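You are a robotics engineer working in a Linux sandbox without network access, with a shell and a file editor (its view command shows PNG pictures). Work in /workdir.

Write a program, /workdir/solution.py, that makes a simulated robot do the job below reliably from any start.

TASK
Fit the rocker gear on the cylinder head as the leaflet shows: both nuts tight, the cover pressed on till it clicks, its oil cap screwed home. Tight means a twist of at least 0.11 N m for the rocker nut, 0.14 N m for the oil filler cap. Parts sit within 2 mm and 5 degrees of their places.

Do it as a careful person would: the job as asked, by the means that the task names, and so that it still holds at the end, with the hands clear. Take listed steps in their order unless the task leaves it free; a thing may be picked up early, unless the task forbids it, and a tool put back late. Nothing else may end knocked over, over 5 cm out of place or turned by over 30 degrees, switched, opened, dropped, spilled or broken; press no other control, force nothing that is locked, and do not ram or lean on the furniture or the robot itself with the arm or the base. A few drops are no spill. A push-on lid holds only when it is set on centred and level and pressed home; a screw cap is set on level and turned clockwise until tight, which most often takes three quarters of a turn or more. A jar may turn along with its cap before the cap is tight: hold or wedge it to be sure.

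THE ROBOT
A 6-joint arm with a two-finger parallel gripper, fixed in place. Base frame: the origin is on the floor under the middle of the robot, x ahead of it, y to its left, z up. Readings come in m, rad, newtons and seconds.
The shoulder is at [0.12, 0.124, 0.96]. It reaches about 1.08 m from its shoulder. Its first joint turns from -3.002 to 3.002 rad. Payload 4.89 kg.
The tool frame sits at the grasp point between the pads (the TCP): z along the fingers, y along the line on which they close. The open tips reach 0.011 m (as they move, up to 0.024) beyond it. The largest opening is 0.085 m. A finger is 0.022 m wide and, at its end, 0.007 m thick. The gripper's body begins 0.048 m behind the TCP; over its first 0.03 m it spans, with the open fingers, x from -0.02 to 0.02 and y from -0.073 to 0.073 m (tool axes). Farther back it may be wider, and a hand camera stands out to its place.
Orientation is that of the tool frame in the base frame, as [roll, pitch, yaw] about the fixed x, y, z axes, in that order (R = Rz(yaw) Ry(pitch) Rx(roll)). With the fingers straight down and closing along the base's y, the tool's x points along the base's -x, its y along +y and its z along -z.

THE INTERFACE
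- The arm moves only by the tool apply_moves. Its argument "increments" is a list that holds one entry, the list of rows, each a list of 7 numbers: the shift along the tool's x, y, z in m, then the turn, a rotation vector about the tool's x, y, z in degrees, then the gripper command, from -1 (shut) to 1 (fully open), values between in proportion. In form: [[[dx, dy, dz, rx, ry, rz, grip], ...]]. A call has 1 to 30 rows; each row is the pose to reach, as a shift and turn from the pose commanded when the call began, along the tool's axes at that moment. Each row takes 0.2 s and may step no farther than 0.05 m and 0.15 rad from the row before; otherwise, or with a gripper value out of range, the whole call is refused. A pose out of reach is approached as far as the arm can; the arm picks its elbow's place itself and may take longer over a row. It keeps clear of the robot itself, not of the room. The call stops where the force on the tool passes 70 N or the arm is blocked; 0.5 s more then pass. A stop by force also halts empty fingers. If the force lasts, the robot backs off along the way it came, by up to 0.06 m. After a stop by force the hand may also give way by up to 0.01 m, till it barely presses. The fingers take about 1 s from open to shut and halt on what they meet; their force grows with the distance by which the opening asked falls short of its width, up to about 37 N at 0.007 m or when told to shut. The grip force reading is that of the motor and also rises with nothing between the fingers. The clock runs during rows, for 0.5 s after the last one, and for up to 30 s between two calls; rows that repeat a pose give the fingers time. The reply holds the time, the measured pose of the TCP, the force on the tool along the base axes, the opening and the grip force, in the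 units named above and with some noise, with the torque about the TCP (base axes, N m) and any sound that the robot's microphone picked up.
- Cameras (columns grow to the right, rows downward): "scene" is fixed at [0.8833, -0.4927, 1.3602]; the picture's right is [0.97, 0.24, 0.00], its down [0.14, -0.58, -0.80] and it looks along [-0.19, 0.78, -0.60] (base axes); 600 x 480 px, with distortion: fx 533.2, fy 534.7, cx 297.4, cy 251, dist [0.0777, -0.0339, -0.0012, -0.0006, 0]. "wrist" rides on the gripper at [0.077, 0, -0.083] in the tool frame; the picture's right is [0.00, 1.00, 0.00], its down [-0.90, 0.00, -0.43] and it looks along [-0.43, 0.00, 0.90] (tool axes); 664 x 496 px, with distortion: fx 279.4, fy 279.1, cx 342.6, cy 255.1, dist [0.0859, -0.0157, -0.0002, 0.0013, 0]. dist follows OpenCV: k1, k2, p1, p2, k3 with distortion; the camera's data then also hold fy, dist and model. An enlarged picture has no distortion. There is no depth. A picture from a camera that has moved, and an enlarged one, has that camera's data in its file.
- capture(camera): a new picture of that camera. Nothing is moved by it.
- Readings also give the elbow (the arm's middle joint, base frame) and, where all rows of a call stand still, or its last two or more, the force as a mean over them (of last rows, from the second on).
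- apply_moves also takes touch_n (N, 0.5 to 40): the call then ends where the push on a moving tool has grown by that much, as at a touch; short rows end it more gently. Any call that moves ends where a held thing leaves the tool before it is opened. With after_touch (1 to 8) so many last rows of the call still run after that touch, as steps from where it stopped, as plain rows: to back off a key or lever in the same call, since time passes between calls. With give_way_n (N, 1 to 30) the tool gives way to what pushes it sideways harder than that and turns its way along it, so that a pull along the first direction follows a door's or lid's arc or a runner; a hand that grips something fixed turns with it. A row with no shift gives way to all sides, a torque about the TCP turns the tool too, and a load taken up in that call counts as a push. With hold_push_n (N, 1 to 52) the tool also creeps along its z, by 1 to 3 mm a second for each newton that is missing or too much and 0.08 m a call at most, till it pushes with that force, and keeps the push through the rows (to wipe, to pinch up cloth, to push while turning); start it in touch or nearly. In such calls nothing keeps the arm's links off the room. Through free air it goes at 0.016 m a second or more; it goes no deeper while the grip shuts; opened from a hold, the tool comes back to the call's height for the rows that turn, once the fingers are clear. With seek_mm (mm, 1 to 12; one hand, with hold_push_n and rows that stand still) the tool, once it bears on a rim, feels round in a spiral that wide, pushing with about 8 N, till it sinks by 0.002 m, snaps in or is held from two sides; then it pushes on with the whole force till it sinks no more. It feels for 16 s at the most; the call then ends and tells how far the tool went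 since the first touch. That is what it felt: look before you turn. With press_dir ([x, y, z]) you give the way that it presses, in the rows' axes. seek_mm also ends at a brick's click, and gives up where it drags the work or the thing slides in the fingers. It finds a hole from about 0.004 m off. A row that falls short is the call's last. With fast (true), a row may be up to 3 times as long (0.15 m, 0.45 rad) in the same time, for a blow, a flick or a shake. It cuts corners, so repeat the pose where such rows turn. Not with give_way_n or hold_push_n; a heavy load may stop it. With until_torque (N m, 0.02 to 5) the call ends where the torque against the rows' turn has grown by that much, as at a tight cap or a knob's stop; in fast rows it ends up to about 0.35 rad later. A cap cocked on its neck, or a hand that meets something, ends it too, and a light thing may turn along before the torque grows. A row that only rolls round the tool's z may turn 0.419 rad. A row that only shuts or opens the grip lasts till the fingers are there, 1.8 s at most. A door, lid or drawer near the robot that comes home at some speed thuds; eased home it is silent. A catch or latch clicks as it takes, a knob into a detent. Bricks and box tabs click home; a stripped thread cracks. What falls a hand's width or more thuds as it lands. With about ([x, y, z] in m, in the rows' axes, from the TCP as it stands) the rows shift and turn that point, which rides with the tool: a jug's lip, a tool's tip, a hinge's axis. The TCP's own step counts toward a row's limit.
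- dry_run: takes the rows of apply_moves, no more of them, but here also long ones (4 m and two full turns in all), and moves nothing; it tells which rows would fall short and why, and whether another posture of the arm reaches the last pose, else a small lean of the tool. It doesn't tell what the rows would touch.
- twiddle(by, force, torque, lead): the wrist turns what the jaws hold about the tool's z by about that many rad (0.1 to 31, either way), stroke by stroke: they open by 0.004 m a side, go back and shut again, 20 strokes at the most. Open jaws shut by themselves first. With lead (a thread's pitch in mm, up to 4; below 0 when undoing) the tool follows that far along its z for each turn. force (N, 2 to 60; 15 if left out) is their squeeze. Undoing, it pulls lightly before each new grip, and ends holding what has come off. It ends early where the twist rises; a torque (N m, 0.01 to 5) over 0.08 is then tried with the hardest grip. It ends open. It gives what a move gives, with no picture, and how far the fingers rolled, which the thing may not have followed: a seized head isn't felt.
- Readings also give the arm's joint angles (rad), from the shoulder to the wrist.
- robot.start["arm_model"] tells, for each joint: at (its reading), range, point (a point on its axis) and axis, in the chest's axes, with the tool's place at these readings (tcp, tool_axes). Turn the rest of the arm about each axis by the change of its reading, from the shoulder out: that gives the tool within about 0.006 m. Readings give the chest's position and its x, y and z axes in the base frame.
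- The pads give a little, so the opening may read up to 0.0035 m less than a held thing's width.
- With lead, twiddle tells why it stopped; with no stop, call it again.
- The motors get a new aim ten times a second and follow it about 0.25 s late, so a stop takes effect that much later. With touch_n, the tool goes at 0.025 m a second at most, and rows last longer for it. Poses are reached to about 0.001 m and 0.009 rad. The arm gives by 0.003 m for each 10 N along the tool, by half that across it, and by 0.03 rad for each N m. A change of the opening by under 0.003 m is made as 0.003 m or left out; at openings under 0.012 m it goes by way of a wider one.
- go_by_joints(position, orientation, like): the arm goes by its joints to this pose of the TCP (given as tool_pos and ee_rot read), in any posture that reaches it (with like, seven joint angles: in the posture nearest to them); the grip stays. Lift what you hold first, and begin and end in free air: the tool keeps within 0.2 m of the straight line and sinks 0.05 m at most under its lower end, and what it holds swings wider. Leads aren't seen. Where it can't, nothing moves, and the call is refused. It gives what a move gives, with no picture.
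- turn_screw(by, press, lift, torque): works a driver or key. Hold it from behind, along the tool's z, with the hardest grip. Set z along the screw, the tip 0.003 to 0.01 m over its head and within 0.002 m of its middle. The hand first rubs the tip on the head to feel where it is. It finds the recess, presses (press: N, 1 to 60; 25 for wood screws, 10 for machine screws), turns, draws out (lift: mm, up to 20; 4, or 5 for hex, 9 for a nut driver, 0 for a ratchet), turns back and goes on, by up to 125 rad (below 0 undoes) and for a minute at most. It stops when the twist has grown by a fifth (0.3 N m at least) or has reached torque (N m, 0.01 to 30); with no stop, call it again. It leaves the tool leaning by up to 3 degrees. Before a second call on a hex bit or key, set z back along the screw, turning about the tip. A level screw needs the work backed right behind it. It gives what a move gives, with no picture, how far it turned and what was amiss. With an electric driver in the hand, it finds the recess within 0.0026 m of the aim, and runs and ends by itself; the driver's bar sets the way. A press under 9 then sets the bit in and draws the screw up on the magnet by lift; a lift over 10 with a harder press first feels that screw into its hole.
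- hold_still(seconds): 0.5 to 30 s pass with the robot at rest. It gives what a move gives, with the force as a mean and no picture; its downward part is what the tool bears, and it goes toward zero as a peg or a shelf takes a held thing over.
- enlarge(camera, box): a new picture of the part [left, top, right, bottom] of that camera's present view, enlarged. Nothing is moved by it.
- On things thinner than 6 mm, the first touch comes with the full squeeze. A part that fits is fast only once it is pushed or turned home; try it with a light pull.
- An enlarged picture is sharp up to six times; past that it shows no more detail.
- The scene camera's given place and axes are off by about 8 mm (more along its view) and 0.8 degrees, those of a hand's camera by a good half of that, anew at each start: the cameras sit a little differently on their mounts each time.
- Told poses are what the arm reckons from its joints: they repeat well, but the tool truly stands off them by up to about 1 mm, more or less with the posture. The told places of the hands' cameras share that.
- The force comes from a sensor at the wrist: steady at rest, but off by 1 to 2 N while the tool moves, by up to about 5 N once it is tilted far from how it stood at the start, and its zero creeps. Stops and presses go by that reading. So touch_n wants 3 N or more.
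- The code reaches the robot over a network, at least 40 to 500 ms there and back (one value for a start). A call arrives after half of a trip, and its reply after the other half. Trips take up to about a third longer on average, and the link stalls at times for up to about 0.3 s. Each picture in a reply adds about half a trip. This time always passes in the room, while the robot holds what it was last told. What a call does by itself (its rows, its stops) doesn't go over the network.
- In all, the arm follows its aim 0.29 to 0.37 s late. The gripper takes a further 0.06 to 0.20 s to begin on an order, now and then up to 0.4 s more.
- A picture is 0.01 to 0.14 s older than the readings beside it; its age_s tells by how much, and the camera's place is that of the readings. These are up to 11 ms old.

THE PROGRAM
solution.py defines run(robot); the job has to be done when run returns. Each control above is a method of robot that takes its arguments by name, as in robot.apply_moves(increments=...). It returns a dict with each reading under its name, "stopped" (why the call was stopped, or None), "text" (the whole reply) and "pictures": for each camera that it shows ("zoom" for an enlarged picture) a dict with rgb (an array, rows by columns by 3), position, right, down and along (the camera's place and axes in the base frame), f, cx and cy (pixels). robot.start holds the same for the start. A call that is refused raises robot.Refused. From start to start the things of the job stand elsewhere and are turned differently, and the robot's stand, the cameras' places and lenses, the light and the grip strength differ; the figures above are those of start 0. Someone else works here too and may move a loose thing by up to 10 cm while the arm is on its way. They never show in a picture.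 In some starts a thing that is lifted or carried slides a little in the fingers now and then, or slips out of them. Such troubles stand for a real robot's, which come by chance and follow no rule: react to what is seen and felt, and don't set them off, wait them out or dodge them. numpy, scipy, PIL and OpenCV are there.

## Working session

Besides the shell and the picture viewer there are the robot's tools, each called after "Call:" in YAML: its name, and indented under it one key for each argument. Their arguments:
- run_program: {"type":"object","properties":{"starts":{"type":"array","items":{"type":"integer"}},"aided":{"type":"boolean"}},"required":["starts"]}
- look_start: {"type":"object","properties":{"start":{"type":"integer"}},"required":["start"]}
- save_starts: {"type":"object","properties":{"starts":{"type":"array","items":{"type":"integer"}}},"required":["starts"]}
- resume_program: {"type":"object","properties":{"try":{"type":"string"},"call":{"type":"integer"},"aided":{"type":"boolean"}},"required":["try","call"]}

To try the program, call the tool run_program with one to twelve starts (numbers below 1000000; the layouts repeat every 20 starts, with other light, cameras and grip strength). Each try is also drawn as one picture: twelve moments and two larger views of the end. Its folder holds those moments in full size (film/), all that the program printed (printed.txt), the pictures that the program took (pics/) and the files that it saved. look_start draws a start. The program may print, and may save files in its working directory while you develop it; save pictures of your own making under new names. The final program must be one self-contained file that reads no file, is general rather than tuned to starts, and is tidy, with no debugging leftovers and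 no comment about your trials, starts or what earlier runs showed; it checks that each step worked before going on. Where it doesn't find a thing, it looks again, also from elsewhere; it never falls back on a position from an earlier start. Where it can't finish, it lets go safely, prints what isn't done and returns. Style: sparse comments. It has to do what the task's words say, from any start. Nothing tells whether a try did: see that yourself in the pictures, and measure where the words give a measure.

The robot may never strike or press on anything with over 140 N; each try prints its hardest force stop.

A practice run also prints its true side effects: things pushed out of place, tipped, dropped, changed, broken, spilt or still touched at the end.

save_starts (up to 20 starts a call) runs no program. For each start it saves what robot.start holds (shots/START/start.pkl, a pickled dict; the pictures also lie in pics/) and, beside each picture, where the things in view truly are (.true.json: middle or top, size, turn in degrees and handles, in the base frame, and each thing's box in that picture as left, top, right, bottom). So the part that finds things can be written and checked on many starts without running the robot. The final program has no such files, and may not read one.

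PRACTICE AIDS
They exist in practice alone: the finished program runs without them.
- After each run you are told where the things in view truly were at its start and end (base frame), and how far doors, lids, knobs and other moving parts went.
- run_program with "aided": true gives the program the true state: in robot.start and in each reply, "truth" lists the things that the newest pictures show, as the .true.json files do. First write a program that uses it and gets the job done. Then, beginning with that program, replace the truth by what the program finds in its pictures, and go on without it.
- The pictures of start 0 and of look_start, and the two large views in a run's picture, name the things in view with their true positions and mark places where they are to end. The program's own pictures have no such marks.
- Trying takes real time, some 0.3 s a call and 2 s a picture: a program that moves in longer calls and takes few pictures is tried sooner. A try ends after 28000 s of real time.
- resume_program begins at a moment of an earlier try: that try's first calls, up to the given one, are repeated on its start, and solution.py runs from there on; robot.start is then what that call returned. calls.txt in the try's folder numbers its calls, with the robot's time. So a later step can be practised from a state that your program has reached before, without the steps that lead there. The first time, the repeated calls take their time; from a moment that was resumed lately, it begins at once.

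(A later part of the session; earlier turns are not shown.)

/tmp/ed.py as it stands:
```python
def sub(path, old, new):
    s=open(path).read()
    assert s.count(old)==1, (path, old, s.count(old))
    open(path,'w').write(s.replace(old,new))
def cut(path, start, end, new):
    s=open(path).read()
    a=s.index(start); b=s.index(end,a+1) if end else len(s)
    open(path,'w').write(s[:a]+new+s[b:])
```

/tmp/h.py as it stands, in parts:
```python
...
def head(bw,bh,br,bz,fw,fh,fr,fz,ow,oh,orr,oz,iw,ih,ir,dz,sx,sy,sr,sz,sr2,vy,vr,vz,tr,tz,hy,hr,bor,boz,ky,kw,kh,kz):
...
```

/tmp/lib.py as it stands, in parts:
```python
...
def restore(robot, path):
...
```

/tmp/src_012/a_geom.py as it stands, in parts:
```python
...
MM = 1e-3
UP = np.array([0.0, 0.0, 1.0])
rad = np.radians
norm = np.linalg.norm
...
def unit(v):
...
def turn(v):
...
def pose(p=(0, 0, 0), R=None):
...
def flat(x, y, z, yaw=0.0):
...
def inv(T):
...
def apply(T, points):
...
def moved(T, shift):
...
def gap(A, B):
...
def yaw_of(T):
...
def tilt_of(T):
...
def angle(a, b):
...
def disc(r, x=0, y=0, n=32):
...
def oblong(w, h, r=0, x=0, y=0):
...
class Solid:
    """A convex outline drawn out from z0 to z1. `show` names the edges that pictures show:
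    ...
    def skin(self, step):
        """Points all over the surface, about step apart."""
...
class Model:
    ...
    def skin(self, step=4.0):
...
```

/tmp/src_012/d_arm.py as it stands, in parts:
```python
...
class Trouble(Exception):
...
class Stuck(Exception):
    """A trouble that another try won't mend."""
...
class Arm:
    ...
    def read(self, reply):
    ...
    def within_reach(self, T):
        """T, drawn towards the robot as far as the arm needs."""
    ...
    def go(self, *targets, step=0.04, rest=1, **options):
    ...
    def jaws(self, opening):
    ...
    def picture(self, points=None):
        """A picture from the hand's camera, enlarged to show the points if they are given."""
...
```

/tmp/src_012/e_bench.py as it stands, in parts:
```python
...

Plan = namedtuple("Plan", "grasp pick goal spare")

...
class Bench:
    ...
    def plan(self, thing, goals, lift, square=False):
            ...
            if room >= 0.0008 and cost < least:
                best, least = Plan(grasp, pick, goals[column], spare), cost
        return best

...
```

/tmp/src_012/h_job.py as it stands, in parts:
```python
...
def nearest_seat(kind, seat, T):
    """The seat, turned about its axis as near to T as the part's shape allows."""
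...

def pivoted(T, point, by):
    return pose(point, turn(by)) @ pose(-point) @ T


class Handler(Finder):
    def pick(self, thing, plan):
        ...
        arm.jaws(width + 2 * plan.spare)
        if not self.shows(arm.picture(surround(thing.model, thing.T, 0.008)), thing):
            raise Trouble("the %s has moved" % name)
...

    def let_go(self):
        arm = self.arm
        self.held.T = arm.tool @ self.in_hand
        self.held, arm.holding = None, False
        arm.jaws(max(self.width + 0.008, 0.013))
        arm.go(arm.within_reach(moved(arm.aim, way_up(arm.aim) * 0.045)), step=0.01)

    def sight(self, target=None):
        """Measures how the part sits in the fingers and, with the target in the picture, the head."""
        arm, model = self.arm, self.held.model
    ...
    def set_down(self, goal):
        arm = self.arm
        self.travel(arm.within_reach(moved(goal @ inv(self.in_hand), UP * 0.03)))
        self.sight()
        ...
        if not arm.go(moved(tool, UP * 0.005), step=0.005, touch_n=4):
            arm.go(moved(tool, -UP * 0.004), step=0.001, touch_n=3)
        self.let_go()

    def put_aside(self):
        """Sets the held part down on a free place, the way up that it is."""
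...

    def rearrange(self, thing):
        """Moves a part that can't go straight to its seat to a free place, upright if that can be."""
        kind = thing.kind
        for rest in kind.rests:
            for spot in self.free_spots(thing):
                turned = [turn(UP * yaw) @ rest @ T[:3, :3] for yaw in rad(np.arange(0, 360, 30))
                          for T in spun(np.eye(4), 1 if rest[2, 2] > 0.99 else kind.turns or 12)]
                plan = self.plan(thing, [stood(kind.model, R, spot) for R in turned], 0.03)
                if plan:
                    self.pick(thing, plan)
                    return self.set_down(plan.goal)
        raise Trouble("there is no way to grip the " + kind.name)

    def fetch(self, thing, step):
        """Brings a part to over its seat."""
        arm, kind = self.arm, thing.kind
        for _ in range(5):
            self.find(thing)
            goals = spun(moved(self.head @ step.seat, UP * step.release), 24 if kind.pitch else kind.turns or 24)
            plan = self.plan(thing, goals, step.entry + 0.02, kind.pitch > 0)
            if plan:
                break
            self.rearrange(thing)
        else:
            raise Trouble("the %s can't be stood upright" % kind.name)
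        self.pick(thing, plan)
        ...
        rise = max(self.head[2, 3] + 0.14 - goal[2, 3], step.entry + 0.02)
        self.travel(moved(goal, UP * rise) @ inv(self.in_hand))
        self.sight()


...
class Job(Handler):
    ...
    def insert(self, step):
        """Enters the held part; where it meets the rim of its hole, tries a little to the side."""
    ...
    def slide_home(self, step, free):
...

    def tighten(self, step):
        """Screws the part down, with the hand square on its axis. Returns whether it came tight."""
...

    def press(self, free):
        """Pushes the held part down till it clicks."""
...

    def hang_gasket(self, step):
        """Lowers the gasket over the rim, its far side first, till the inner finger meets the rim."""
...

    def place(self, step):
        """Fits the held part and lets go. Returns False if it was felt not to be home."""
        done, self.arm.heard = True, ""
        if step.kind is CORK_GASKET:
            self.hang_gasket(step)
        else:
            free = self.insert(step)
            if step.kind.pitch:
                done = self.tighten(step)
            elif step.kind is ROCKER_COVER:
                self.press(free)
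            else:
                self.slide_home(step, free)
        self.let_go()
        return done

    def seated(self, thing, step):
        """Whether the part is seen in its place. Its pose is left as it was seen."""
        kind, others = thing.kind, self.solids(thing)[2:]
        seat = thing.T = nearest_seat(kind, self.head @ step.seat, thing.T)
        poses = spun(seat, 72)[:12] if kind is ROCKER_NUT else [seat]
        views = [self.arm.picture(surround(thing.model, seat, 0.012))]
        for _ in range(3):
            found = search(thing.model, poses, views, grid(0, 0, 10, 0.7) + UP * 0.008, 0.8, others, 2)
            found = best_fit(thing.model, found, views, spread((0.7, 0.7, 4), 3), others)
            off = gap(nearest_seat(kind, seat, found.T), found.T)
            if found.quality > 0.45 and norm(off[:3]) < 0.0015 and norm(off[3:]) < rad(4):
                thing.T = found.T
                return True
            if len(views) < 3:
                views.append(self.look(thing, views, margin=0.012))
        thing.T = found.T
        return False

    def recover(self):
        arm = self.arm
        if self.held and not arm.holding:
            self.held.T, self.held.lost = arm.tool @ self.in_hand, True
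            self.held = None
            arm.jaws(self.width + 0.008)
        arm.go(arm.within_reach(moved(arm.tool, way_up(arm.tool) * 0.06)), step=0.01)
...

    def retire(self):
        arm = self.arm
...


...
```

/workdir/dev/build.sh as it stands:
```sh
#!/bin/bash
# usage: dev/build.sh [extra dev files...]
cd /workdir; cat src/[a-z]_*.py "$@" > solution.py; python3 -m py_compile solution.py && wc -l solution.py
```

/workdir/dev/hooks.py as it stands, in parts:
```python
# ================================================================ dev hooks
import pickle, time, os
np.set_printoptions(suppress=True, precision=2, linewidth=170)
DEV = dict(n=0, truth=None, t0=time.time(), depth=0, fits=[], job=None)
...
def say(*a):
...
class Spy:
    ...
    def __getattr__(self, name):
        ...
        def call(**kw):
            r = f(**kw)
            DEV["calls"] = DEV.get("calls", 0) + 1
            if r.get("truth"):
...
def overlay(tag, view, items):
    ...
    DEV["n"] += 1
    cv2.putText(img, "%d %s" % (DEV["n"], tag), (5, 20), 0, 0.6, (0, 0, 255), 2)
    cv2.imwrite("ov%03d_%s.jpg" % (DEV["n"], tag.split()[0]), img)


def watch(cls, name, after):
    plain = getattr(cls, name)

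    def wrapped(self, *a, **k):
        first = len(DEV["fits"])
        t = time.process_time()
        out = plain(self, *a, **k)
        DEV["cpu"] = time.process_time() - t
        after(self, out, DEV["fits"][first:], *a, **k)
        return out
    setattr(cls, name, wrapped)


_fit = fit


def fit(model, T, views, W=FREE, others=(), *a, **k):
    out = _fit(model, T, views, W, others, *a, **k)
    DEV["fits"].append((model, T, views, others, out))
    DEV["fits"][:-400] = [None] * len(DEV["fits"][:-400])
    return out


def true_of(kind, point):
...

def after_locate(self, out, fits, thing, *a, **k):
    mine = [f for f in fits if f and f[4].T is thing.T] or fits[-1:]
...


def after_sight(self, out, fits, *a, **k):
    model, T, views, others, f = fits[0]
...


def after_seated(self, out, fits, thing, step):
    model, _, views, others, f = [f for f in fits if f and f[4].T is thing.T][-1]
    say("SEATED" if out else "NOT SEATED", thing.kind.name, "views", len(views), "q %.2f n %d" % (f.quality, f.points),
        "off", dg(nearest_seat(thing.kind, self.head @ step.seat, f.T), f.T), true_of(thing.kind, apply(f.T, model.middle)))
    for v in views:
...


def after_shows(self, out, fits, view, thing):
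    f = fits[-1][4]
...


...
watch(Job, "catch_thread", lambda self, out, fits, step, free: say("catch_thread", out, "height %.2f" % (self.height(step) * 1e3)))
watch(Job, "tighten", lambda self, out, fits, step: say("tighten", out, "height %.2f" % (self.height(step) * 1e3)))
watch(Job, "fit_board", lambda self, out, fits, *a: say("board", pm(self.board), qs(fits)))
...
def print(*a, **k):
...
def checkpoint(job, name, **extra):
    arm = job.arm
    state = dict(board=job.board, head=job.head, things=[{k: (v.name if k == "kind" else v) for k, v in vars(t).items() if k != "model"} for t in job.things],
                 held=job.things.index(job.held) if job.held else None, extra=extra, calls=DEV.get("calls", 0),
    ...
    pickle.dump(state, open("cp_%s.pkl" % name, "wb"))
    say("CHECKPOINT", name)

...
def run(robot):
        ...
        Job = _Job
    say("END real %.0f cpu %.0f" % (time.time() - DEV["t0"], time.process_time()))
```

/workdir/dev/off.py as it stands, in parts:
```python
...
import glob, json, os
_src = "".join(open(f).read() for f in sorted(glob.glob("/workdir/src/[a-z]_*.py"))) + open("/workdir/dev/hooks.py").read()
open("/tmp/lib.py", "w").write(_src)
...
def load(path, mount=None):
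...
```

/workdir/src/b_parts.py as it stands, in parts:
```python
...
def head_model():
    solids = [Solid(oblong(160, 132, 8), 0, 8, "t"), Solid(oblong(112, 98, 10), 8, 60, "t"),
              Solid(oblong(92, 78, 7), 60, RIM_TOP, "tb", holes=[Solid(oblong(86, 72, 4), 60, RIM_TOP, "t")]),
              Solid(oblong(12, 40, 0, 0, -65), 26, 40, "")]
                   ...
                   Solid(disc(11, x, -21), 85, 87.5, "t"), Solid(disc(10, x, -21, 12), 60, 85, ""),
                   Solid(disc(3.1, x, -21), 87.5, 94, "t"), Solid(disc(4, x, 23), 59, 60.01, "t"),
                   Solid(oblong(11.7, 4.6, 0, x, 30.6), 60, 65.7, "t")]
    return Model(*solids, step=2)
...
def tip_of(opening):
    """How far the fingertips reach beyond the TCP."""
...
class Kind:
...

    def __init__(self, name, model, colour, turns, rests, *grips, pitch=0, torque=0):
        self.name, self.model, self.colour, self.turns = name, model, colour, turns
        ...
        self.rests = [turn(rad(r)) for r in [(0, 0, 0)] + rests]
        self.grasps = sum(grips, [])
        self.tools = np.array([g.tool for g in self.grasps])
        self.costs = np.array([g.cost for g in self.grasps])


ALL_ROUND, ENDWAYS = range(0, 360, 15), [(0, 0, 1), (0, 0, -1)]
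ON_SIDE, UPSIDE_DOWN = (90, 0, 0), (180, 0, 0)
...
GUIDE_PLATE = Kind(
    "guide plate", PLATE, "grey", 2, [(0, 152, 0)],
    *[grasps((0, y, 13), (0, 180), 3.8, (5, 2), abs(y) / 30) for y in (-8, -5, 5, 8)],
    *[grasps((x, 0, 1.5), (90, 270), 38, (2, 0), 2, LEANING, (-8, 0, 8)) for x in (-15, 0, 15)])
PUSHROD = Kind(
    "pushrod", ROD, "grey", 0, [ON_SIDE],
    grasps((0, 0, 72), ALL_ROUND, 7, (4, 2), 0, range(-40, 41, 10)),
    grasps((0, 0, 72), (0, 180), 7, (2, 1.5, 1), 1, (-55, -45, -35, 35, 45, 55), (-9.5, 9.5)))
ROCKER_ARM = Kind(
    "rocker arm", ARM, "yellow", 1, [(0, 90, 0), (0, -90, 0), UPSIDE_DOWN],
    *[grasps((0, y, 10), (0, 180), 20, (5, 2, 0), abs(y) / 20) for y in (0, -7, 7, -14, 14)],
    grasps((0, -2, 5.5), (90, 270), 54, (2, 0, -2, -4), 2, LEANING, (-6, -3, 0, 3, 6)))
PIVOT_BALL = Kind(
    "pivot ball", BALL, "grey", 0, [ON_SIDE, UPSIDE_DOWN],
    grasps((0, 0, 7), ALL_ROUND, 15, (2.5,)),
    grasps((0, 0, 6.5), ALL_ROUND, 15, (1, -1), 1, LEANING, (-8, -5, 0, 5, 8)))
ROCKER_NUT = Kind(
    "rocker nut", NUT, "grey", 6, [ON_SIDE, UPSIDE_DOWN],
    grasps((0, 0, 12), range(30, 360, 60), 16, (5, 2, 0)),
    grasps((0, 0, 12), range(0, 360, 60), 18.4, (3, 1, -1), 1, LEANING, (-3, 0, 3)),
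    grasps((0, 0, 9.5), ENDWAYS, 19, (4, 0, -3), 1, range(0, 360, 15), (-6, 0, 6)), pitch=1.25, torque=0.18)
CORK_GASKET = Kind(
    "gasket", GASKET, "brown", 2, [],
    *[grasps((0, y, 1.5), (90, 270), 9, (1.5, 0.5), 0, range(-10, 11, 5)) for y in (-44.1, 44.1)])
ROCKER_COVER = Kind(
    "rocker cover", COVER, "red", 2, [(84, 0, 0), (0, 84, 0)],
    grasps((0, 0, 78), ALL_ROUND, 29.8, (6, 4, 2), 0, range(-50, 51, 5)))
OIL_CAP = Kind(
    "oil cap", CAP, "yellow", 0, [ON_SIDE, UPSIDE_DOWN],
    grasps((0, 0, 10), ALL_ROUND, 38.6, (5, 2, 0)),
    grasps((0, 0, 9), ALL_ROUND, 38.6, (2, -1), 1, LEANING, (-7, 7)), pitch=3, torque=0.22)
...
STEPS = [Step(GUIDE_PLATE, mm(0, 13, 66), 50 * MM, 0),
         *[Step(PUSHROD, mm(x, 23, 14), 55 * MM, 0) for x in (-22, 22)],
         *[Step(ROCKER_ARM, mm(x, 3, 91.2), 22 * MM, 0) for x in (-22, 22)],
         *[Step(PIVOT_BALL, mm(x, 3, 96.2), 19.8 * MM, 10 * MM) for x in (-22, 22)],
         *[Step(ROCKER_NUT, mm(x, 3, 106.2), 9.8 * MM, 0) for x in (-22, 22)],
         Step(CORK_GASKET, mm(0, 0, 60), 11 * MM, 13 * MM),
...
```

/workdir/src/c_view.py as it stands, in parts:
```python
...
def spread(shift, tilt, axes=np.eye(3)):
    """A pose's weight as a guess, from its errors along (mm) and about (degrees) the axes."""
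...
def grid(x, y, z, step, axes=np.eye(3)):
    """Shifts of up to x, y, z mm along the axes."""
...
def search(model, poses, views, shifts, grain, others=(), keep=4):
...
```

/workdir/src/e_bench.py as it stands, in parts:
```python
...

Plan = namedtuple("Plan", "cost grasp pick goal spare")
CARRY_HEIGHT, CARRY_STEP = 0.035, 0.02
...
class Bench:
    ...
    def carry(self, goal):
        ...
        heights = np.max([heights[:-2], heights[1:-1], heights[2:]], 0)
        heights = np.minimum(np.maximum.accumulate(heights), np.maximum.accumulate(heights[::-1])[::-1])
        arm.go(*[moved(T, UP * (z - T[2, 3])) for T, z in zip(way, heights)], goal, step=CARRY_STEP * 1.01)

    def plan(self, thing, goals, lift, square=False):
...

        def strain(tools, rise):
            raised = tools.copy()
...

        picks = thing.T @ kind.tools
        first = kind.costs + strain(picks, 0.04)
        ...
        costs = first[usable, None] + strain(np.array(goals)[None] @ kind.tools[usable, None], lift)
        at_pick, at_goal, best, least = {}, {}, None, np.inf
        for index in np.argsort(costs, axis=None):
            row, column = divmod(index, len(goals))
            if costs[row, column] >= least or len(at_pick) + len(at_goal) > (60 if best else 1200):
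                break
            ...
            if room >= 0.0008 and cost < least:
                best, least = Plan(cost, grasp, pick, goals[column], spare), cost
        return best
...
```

```bash
cd /workdir && python3 - <<'EOF'
exec(open('/tmp/ed.py').read())
p='src/e_bench.py'
sub(p,'''        heights = np.minimum(np.maximum.accumulate(heights), np.maximum.accumulate(heights[::-1])[::-1])
''','')
sub(p,'"cost grasp pick goal spare"','"grasp pick goal spare"')
sub(p,'Plan(cost, grasp,','Plan(grasp,')
sub(p,'picks = thing.T @ kind.tools','picks = thing.T @ kind.holds')
p='src/b_parts.py'
sub(p,'''        self.grasps = sum(grips, [])
''','''        twins = [np.eye(4)] + [pose(2 * model.middle, turn(rad(UPSIDE_DOWN)))] * ends_alike
        self.holds = np.array([twin @ g.tool for twin in twins for g in sum(grips, [])])
        self.grasps = sum(grips, []) * len(twins)
''')
sub(p,'*grips, pitch=0, torque=0):','*grips, pitch=0, torque=0, ends_alike=False):')
sub(p,'(-9.5, 9.5)))','(-9.5, 9.5)), ends_alike=True)')
sub(p,'[(0, 152, 0)],','[(0, 55, 0), (0, 152, 0)],')
sub(p,'''Solid(oblong(112, 98, 10), 8, 60, "t"),
''','''
              Solid(oblong(112, 98, 10), 8, 60, "t", holes=[Solid(disc(4, x, 23), 8, 60, "t") for x in (-22, 22)]),
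''')
sub(p,'0, 8, "t"), \n','0, 8, "t"),\n')
sub(p,''' Solid(disc(4, x, 23), 59, 60.01, "t"),
                   Solid(oblong(11.7''',''' Solid(oblong(11.7''')

p='src/h_job.py'
cut(p,'def pivoted(','class Handler','')
sub(p,'thing.T, 0.008)), thing):','thing.T, 0.008)), thing, 2):')
sub(p,'''        self.travel(arm.within_reach(moved(goal @ inv(self.in_hand), UP * 0.03)))''','''        self.carry(arm.within_reach(moved(goal @ inv(self.in_hand), UP * 0.03)))''')
sub(p,'''        for _ in range(5):
            self.find(thing)
            goals''','''        for _ in range(5):
            goals''')
sub(p,'''            self.rearrange(thing)
        else:''','''            self.rearrange(thing)
            self.find(thing)
        else:''')
sub(p,'''        self.travel(moved(goal, UP * rise) @ inv(self.in_hand))''','''        self.carry(moved(goal, UP * rise) @ inv(self.in_hand))''')
sub(p,'''    def let_go(self):
        arm = self.arm
        self.held.T = arm.tool @ self.in_hand
        self.held, arm.holding = None, False
        arm.jaws(max(self.width + 0.008, 0.013))
        arm.go(arm.within_reach(moved(arm.aim, way_up(arm.aim) * 0.045)), step=0.01)
''','''    def let_go(self):
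        self.held.T = self.arm.tool @ self.in_hand
        self.held, self.arm.holding = None, False
        self.arm.jaws(max(self.width + 0.008, 0.013))

    def back_off(self):
        arm = self.arm
        arm.go(arm.within_reach(moved(arm.aim, way_up(arm.aim) * 0.045)), step=0.01)
''')
sub(p,'''step=0.001, touch_n=3)
        self.let_go()
''','''step=0.001, touch_n=3)
        self.let_go()
        self.back_off()
''')
cut(p,'    def tighten(self','    def press(self','''    def tighten(self, thing, step):
        """Screws the part down, with the hand square on its axis, till it is tight."""
        arm, kind, seat = self.arm, step.kind, self.head @ step.seat
        part = flat(*seat[:2, 3], thing.T[2, 3], yaw_of(thing.T))
        grasp = min((g for g in kind.grasps if g.square and not g.cost),
                    key=lambda g: norm(gap(arm.tool, part @ g.tool)[3:]))
        if norm(gap(arm.tool, part @ grasp.tool)[:3]) > 0.01:
            self.travel(moved(part @ grasp.tool, UP * 0.04))
            arm.jaws(grasp.width + 0.008)
        arm.go(part @ grasp.tool, step=0.005, touch_n=5)
        for _ in range(6):
            turns = (thing.T[2, 3] - seat[2, 3] + 0.003) / MM / kind.pitch
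            if turns < 0.2:
                break
            reply = arm.call("twiddle", by=float(min(2 * np.pi * turns, 31)), force=20, torque=kind.torque, lead=kind.pitch)
            thing.T = arm.tool @ inv(grasp.tool)
            if "rose to the torque" in reply["text"]:
                return
        raise Trouble("the %s doesn't come tight" % kind.name)

''')
cut(p,'    def place(self','    def retire(self','''    def place(self, step):
        self.arm.heard = ""
        if step.kind is CORK_GASKET:
            self.hang_gasket(step)
        elif step.kind is ROCKER_COVER:
            self.press(self.insert(step))
        elif step.kind.pitch:
            self.insert(step)
        else:
            self.slide_home(step, self.insert(step))
        self.let_go()

    def within(self, T, step, height):
        """Whether a pose is on the step's seat, or up to height over it."""
        off = gap(nearest_seat(step.kind, self.head @ step.seat, T), T)
        return norm(off[:2]) < 0.0015 and -0.0015 < off[2] < height and norm(off[3:]) < rad(4)

    def seated(self, thing, step):
        """Whether the part is seen in its place. Its pose is left as it was seen."""
        kind, others = thing.kind, self.solids(thing)[2:]
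        seat = thing.T = nearest_seat(kind, self.head @ step.seat, thing.T)
        poses = spun(seat, 72)[:12] if kind is ROCKER_NUT else [seat]
        views = [self.arm.picture(surround(thing.model, seat, 0.012))]
        for needed in (0.5, 0.4, 0.35):
            found = search(thing.model, poses, views, grid(0, 0, 10, 0.7) + UP * 0.008, 0.8, others, 2)
            found = best_fit(thing.model, found, views, spread((0.7, 0.7, 4), 3), others)
            if found.quality > needed and self.within(found.T, step, 0.0015):
                thing.T = found.T
                return True
            if len(views) < 3:
                views.append(self.look(thing, views, margin=0.012))
        thing.T = found.T
        return False

    def recover(self):
        """Gets the hand clear and empty after a trouble."""
        arm, thing = self.arm, self.held
        if thing and not arm.holding:
            self.let_go()
            thing.rests = thing.kind.rests
            while clearance(apply(moved(thing.T, -UP * 0.003), thing.model.skin()), self.solids(thing)) > -0.0015:
                thing.T = moved(thing.T, -UP * 0.002)
        self.back_off()
        if self.held:
            self.put_aside()

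    def attempt(self, thing, step):
        """Does what is left to do of a step. Returns whether it is done."""
        kind = step.kind
        self.find(thing)
        if not (kind.pitch or kind is ROCKER_COVER) and self.within(thing.T, step, 0.0015):
            return True
        if not (kind.pitch and self.within(thing.T, step, step.entry - 0.001)):
            self.fetch(thing, step)
            self.place(step)
        if kind.pitch:
            self.tighten(thing, step)
        self.back_off()
        return self.seated(thing, step)

    def do(self, step):
        thing = min((t for t in self.things if t.kind is step.kind and not t.fitted),
                    key=lambda t: t.lost + norm(t.middle - self.head[:3, 3]))
        shaken = False
        for _ in range(8):
            try:
                if shaken:
                    self.recover()
                shaken = False
                thing.fitted = self.attempt(thing, step)
                if thing.fitted:
                    return
            except Trouble as trouble:
                print("%s; trying again" % trouble)
                shaken = True
        raise Stuck("the %s doesn't stay in its place" % step.kind.name)

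''')

p='dev/hooks.py'
cut(p,'def watch(cls','_fit = fit','''def watch(cls, name, after):
    plain = getattr(cls, name)

    def wrapped(self, *a, **k):
        first = len(DEV["fits"])
        t = time.process_time()
        DEV["depth"] += 1
        try:
            out = plain(self, *a, **k)
            DEV["cpu"] = time.process_time() - t
            after(self, out, DEV["fits"][first:], *a, **k)
        finally:
            DEV["depth"] -= 1
            del DEV["fits"][first:]
        return out
    setattr(cls, name, wrapped)


''')
sub(p,'''    DEV["fits"].append((model, T, views, others, out))
    DEV["fits"][:-400] = [None] * len(DEV["fits"][:-400])
''','''    if DEV["depth"]:
        DEV["fits"].append((model, T, list(views), others, out))
''')
cut(p,'def after_locate','def after_sight','''_credit = Job.credit


def credit(self, thing, found):
    c = _credit(self, thing, found)
    DEV.setdefault("credits", {})[id(found)] = c, found
    return c


Job.credit = credit


def after_locate(self, out, fits, thing, *a, **k):
    credits = sorted(DEV.pop("credits", {}).values(), key=lambda c: -c[0])
    f = credits[0][1] if credits else max((f[4] for f in fits), key=lambda f: f.quality)
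    model, _, views, others, _ = fits[-1]
    say("locate", thing.kind.name, out, "q %.2f/%.2f" % (f.quality, f.weakest), "credits", " ".join("%.2f@%.0f" % (c, np.degrees(tilt_of(g.T))) for c, g in credits),
        "pts", f.points, "at", (apply(inv(self.board) @ f.T, model.middle) * 1e3).round(1),
        "yaw %.1f tilt %.1f" % (np.degrees(yaw_of(f.T)), np.degrees(tilt_of(f.T))), true_of(thing.kind, apply(f.T, model.middle)), "cpu %.1f" % DEV["cpu"])
    for v in views:
        overlay("loc " + thing.kind.name + " %.2f" % f.quality, v, [(model, f.T, others)])


''')
sub(p,'def after_shows(self, out, fits, view, thing):','def after_shows(self, out, fits, view, thing, reach):')
sub(p,'"q %.2f n %d" % (f.quality, f.points),\n        "off"','"q %.2f/%.2f n %d" % (f.quality, f.weakest, f.points),\n        "off"')
sub(p,'''watch(Job, "tighten", lambda self, out, fits, step: say("tighten", out, "height %.2f" % (self.height(step) * 1e3)))''',
 '''watch(Job, "tighten", lambda self, out, fits, thing, step: say("tight at height %.2f" % ((thing.T - self.head @ step.seat)[2, 3] * 1e3)))''')
sub(p,'''say("END real %.0f cpu %.0f" % (time.time() - DEV["t0"], time.process_time()))''','''say("END real %.0f cpu %.0f" % (time.time() - DEV["t0"], time.process_time()), "MB", resource.getrusage(resource.RUSAGE_SELF).ru_maxrss >> 10)''')
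sub(p,'import pickle, time, os','import pickle, time, os, resource')
sub(p,'''    say("CHECKPOINT", name)''','''    say("CHECKPOINT", name, "MB", resource.getrusage(resource.RUSAGE_SELF).ru_maxrss >> 10)''')
sub(p,'''            r = f(**kw)
''','''            r = DEV["meddle"](name, f, kw) if DEV.get("meddle") else f(**kw)
''')
sub(p,'''    cv2.imwrite("ov%03d_%s.jpg" % (DEV["n"], tag.split()[0]), img)''','''    cv2.imwrite("ov%03d_%s.jpg" % (DEV.get("calls", 0) * 10 + DEV["n"] % 10, tag.split()[0]), img)''')
sub(p,'''"%d %s" % (DEV["n"], tag)''','''"%d %s" % (DEV.get("calls", 0), tag)''')
sub(p,'"ov%03d_%s.jpg"','"ov%05d_%s.jpg"')
sub(p,'''if k != "model"}''','''if k != "model"}''')
EOF
cat > dev/t_drop.py <<'EOF'


# ================================================================ dev: deliberate drops
import random
RNG = random.Random(int(time.time() * 1000) % 100000)
DROPS_PER_STEP = 1
_carry, _recover, _do2 = Job.carry, Job.recover, Job.do


def meddle(name, f, kw):
    job = DEV["job"]
    if name != "apply_moves" or DEV.get("drop_in") is None:
        return f(**kw)
    rows = kw["increments"][0]
    k = DEV["drop_in"]
    if k >= len(rows):
        DEV["drop_in"] -= len(rows)
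        return f(**kw)
    DEV["drop_in"] = None
    rows = [r[:6] + [r[6] if i < k else min(r[6] + 0.6, 1.0)] for i, r in enumerate(rows[:k + 4])]
    S = pose(rows[max(k - 1, 0)][:3], turn(rad(rows[max(k - 1, 0)][3:6])))
    T = inv(job.board) @ job.arm.aim @ S @ job.in_hand
    r = dict(f(increments=[rows]))
    r["stopped"] = r["stopped"] or "the held thing left the tool"
    DEV["dropped"] = apply(T, job.held.model.middle)
    say("DROP", job.held.kind.name, "at", (DEV["dropped"] * 1e3).round(), "height %.0f" % (lowest(job.held.model, T) * 1e3), "step", CARRY_STEP,
        "from head %.0f" % (norm((inv(job.head) @ job.board @ T)[:2, 3]) * 1e3))
    return r


def carry(self, goal):
    global CARRY_HEIGHT, CARRY_STEP
    CARRY_HEIGHT, CARRY_STEP = 0.035, 0.02
    far = norm((goal - self.arm.aim)[:2, 3])
    if DEV.get("drops", 0) > 0 and norm((goal @ self.in_hand - self.head)[:2, 3]) < 0.06:
        CARRY_HEIGHT, CARRY_STEP = RNG.choice(DROP_STYLES)
        DEV["drops"] -= 1
        rise = max(CARRY_HEIGHT - 0.04, 0) / CARRY_STEP
        DEV["drop_in"] = int(rise + 1 + RNG.random() * max(far - DROP_SHORT, 0) / CARRY_STEP)
    try:
        _carry(self, goal)
    finally:
        DEV["drop_in"] = None


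def do2(self, step):
    DEV["drops"] = DROPS_PER_STEP
    DEV["meddle"] = meddle
    try:
        _do2(self, step)
    except Stuck as e:
        say("STUCK", e)
        if self.held:
            self.recover()
        min((t for t in self.things if t.kind is step.kind and not t.fitted), key=lambda t: 0 if t.rests is t.kind.rests else 1).fitted = True


DROP_STYLES, DROP_SHORT = [(0.035, 0.02), (0.035, 0.02), (0.11, 0.04)], 0.15
Job.carry, Job.do = carry, do2
EOF
dev/build.sh dev/hooks.py dev/t_drop.py && python3 -c "
exec(open('/workdir/dev/off.py').read())
for k in (GUIDE_PLATE,PUSHROD,ROCKER_ARM,PIVOT_BALL,ROCKER_NUT,CORK_GASKET,ROCKER_COVER,OIL_CAP): sys.stdout.write('%s %d\n'%(k.name,len(k.grasps)))
"
```

```text
1991 solution.py
guide plate 1836
pushrod 1008
rocker arm 2480
pivot ball 9264
rocker nut 2970
gasket 40
rocker cover 1512
oil cap 5952
```

```bash
cd /workdir && cat >> dev/off.py <<'EOF'


print = _print


def offline_job(path):
    state = pickle.load(open(path, "rb"))
    robot = type("R", (), dict(start=state["start"], Refused=Exception))()
    here = os.getcwd()
    os.chdir("/tmp")
    job, _ = restore(robot, os.path.join(here, path))
    os.chdir(here)
    DEV["out"] = None
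    return job
EOF
cat > /tmp/x2.py <<'EOF'
exec(open('/workdir/dev/off.py').read())
job=offline_job('runs/012_start45/cp_0.pkl')
DEV['out']=open('/dev/null','w')
lean=lambda T: np.degrees(angle(T[:3,2],-UP))
def pick(thing,plan):
    put=plan.goal@plan.grasp.tool
    print('      via w%.0f lean %.0f/%.0f -> tilt %.0f'%(plan.grasp.width*1e3,lean(plan.pick),lean(put),np.degrees(tilt_of(plan.goal))),end='')
    job.cur=thing
job.pick=pick
job.set_down=lambda goal: setattr(job.cur,'T',goal)
rng=np.random.default_rng(0)
for step in [STEPS[i] for i in (0,1,3,5,7,9,10,11)]:
    kind=step.kind
    thing=[t for t in job.things if t.kind is kind][0]; keep=thing.T
    for rest in kind.rests:
      for rep in range(2):
        thing.T=stood(kind.model,turn(UP*rng.uniform(0,6.28))@rest,apply(job.board,np.array([-0.13,0.0,0]) if rep else np.array([0.22,-0.08,0])))
        t=time.time(); print(kind.name,'tilt %.0f:'%np.degrees(tilt_of(thing.T)),end='')
        try:
            for n in range(4):
                goals = spun(moved(job.head @ step.seat, UP * step.release), 24 if kind.pitch else kind.turns or 24)
                plan=job.plan(thing,goals,step.entry+0.02,kind.pitch>0)
                if plan:
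                    print('   OK w%.0f lean %.0f/%.0f'%(plan.grasp.width*1e3,lean(plan.pick),lean(plan.goal@plan.grasp.tool)),end=''); break
                job.rearrange(thing)
                if kind is GUIDE_PLATE and abs(np.degrees(tilt_of(thing.T))-55)<1: thing.T=stood(kind.model,turn(UP*yaw_of(thing.T)),thing.middle*(1,1,0)+UP*job.board[2,3])
            else: print('  FAIL',end='')
        except Trouble as e: print('  ',e,end='')
        print('  %.0fs'%(time.time()-t),flush=True)
    thing.T=keep
EOF
timeout 570 python3 /tmp/x2.py
```

```text
guide plate tilt 0:   OK w4 lean 10/10  1s
guide plate tilt 0:   OK w4 lean 10/10  2s
guide plate tilt 55:      via w38 lean 15/15 -> tilt 55   OK w4 lean 10/10  41s
guide plate tilt 55:      via w38 lean 25/25 -> tilt 55   OK w4 lean 10/10  27s
guide plate tilt 152:      via w38 lean 42/55 -> tilt 55   OK w4 lean 10/10  2s
guide plate tilt 152:      via w38 lean 2/2 -> tilt 152      via w38 lean 42/55 -> tilt 55   OK w4 lean 10/10  7s
pushrod tilt 0:   OK w7 lean 0/0  0s
pushrod tilt 0:   OK w7 lean 0/0  0s
pushrod tilt 90:      via w7 lean 45/45 -> tilt 0   OK w7 lean 0/0  5s
pushrod tilt 90:   OK w7 lean 55/35  1s
rocker arm tilt 0:   OK w20 lean 0/0  0s
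rocker arm tilt 0:   OK w20 lean 0/0  0s
rocker arm tilt 90:      via w54 lean 0/0 -> tilt 90      via w54 lean 40/50 -> tilt 0   OK w20 lean 0/0  2s
rocker arm tilt 90:      via w54 lean 0/0 -> tilt 90      via w54 lean 40/50 -> tilt 0   OK w20 lean 0/0  4s
rocker arm tilt 90:   OK w54 lean 50/40  1s
rocker arm tilt 90:   OK w54 lean 40/50  1s
rocker arm tilt 180:      via w54 lean 40/50 -> tilt 90      via w54 lean 0/0 -> tilt 90      via w54 lean 0/0 -> tilt 90      via w54 lean 0/0 -> tilt 90  FAIL  10s
rocker arm tilt 180:      via w54 lean 40/50 -> tilt 90      via w54 lean 0/0 -> tilt 90      via w54 lean 0/0 -> tilt 90      via w54 lean 0/0 -> tilt 90  FAIL  14s
pivot ball tilt 0:   OK w15 lean 0/0  2s
pivot ball tilt 0:   OK w15 lean 0/0  2s
pivot ball tilt 90:   OK w15 lean 50/40  1s
pivot ball tilt 90:      via w15 lean 0/0 -> tilt 90   OK w15 lean 40/50  14s
pivot ball tilt 180:      via w15 lean 0/0 -> tilt 180      via w15 lean 0/0 -> tilt 180      via w15 lean 0/0 -> tilt 180      via w15 lean 0/0 -> tilt 180  FAIL  266s
```

```bash
cd /workdir && python3 - <<'EOF'
exec(open('/tmp/ed.py').read())
p='src/b_parts.py'
sub(p,'''        self.costs = np.array([g.cost for g in self.grasps])
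''','''        self.costs = np.array([g.cost for g in self.grasps])
        self.outermost = np.array([[(x, y, tip_of(g.width), 1) for x in (-0.011, 0.011) for y in (-g.width / 2, g.width / 2)]
                                   + [(0.1, 0, -0.072, 1)] for g in self.grasps])
''')
p='src/e_bench.py'
cut(p,'        def strain(tools, rise):','        at_pick, at_goal','''        def strain(tools, outermost, floor, rise):
            raised = tools.copy()
            raised[..., 2, 3] += rise
            above = (tools[..., None, 2, :] * outermost).sum(-1).min(-1) > min(floor, self.board[2, 3]) + 0.0008
            return np.where(above, np.maximum(arm.strain(tools), arm.strain(raised)), np.inf)

        picks = thing.T @ kind.holds
        first = kind.costs + strain(picks, kind.outermost, lowest(thing.model, thing.T), 0.04)
        if square:
            first[[not g.square for g in kind.grasps]] = np.inf
        usable = np.flatnonzero(np.isfinite(first))
        costs = first[usable, None] + strain(np.array(goals)[None] @ kind.tools[usable, None],
                                             kind.outermost[usable, None], np.inf, lift)
''')
sub(p,'(60 if best else 1200)','(60 if best else 400)')
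p='src/h_job.py'
cut(p,'    def rearrange(self','    def fetch(self','''    def rearrange(self, thing):
        """Moves a part that can't go straight to its seat to a free place: upright if that can be,
        else with its top to the robot, from where the next grip can stand it up."""
        kind = thing.kind
        for rest in kind.rests:
            turned = [turn(UP * yaw) @ rest @ T[:3, :3] for yaw in rad(np.arange(0, 360, 30))
                      for T in spun(np.eye(4), 1 if rest[2, 2] > 0.99 else kind.turns or 12)]
            for height in (0, 0.004, 0.008):
                for spot in self.free_spots(thing):
                    inward = unit((self.arm.base - spot) * (1, 1, 0))
                    goals = [stood(kind.model, R, spot + UP * height) for R in turned
                             if abs(R[2, 2]) > 0.5 or R[:, 2] @ inward > 0.6]
                    plan = self.plan(thing, goals, 0.03)
                    if plan:
                        self.pick(thing, plan)
                        thing.rests = kind.rests if tilt_of(thing.T) > 1 else thing.rests
                        return self.set_down(plan.goal)
        raise Trouble("there is no way to grip the " + kind.name)

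''')
EOF
timeout 570 python3 /tmp/x2.py
```

```text
guide plate tilt 0:   OK w4 lean 10/10  2s
guide plate tilt 0:   OK w4 lean 10/10  1s
guide plate tilt 55:      via w38 lean 15/40 -> tilt 0   OK w4 lean 10/10  5s
guide plate tilt 55:      via w38 lean 25/30 -> tilt 0   OK w4 lean 10/10  6s
guide plate tilt 152:      via w38 lean 42/55 -> tilt 55   OK w4 lean 10/10  1s
guide plate tilt 152:      via w38 lean 2/2 -> tilt 152      via w38 lean 42/55 -> tilt 55   OK w4 lean 10/10  12s
pushrod tilt 0:   OK w7 lean 0/0  0s
pushrod tilt 0:   OK w7 lean 0/0  0s
pushrod tilt 90:      via w7 lean 45/45 -> tilt 0   OK w7 lean 0/0  6s
pushrod tilt 90:   OK w7 lean 55/35  1s
rocker arm tilt 0:   OK w20 lean 0/0  0s
rocker arm tilt 0:   OK w20 lean 0/0  0s
rocker arm tilt 90:      via w54 lean 0/0 -> tilt 90      via w54 lean 50/40 -> tilt 0   OK w20 lean 0/0  2s
rocker arm tilt 90:      via w54 lean 0/0 -> tilt 90      via w54 lean 50/40 -> tilt 0   OK w20 lean 0/0  3s
rocker arm tilt 90:   OK w54 lean 50/40  1s
rocker arm tilt 90:   OK w54 lean 40/50  1s
rocker arm tilt 180:      via w54 lean 50/40 -> tilt 90      via w54 lean 40/50 -> tilt 0   OK w20 lean 0/0  2s
rocker arm tilt 180:      via w54 lean 40/50 -> tilt 90   OK w54 lean 40/50  3s
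pivot ball tilt 0:   OK w15 lean 0/0  2s
pivot ball tilt 0:   OK w15 lean 0/0  1s
pivot ball tilt 90:   OK w15 lean 50/40  1s
pivot ball tilt 90:      via w15 lean 0/0 -> tilt 90   OK w15 lean 40/50  4s
pivot ball tilt 180:      via w15 lean 50/40 -> tilt 90   OK w15 lean 40/50  4s
pivot ball tilt 180:      via w15 lean 50/40 -> tilt 90   OK w15 lean 40/50  3s
rocker nut tilt 0:   OK w16 lean 0/0  1s
rocker nut tilt 0:   OK w16 lean 0/0  1s
rocker nut tilt 90:      via w18 lean 50/40 -> tilt 0   OK w16 lean 0/0  1s
rocker nut tilt 90:      via w19 lean 0/0 -> tilt 90      via w18 lean 50/40 -> tilt 0   OK w16 lean 0/0  3s
rocker nut tilt 180:      via w18 lean 40/50 -> tilt 90      via w18 lean 40/50 -> tilt 0   OK w16 lean 0/0  3s
rocker nut tilt 180:      via w18 lean 40/50 -> tilt 90      via w18 lean 40/50 -> tilt 0   OK w16 lean 0/0  2s
gasket tilt 0:   OK w9 lean 0/0  0s
gasket tilt 0:   OK w9 lean 0/0  0s
rocker cover tilt 0:   OK w30 lean 0/0  0s
rocker cover tilt 0:   OK w30 lean 0/0  0s
rocker cover tilt 84:   OK w30 lean 54/30  0s
rocker cover tilt 84:   OK w30 lean 43/50  0s
rocker cover tilt 84:   OK w30 lean 55/30  0s
rocker cover tilt 84:   OK w30 lean 43/50  0s
oil cap tilt 0:   OK w39 lean 0/0  0s
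oil cap tilt 0:   OK w39 lean 0/0  0s
oil cap tilt 90:      via w39 lean 50/40 -> tilt 0   OK w39 lean 0/0  1s
oil cap tilt 90:      via w39 lean 48/50 -> tilt 0   OK w39 lean 0/0  2s
oil cap tilt 180:      via w39 lean 50/42 -> tilt 90      via w39 lean 50/40 -> tilt 0   OK w39 lean 0/0  3s
oil cap tilt 180:      via w39 lean 50/40 -> tilt 90      via w39 lean 52/40 -> tilt 0   OK w39 lean 0/0  3s
```

```bash
cd /workdir && dev/build.sh dev/hooks.py dev/t_drop.py
```

```text
2001 solution.py
```

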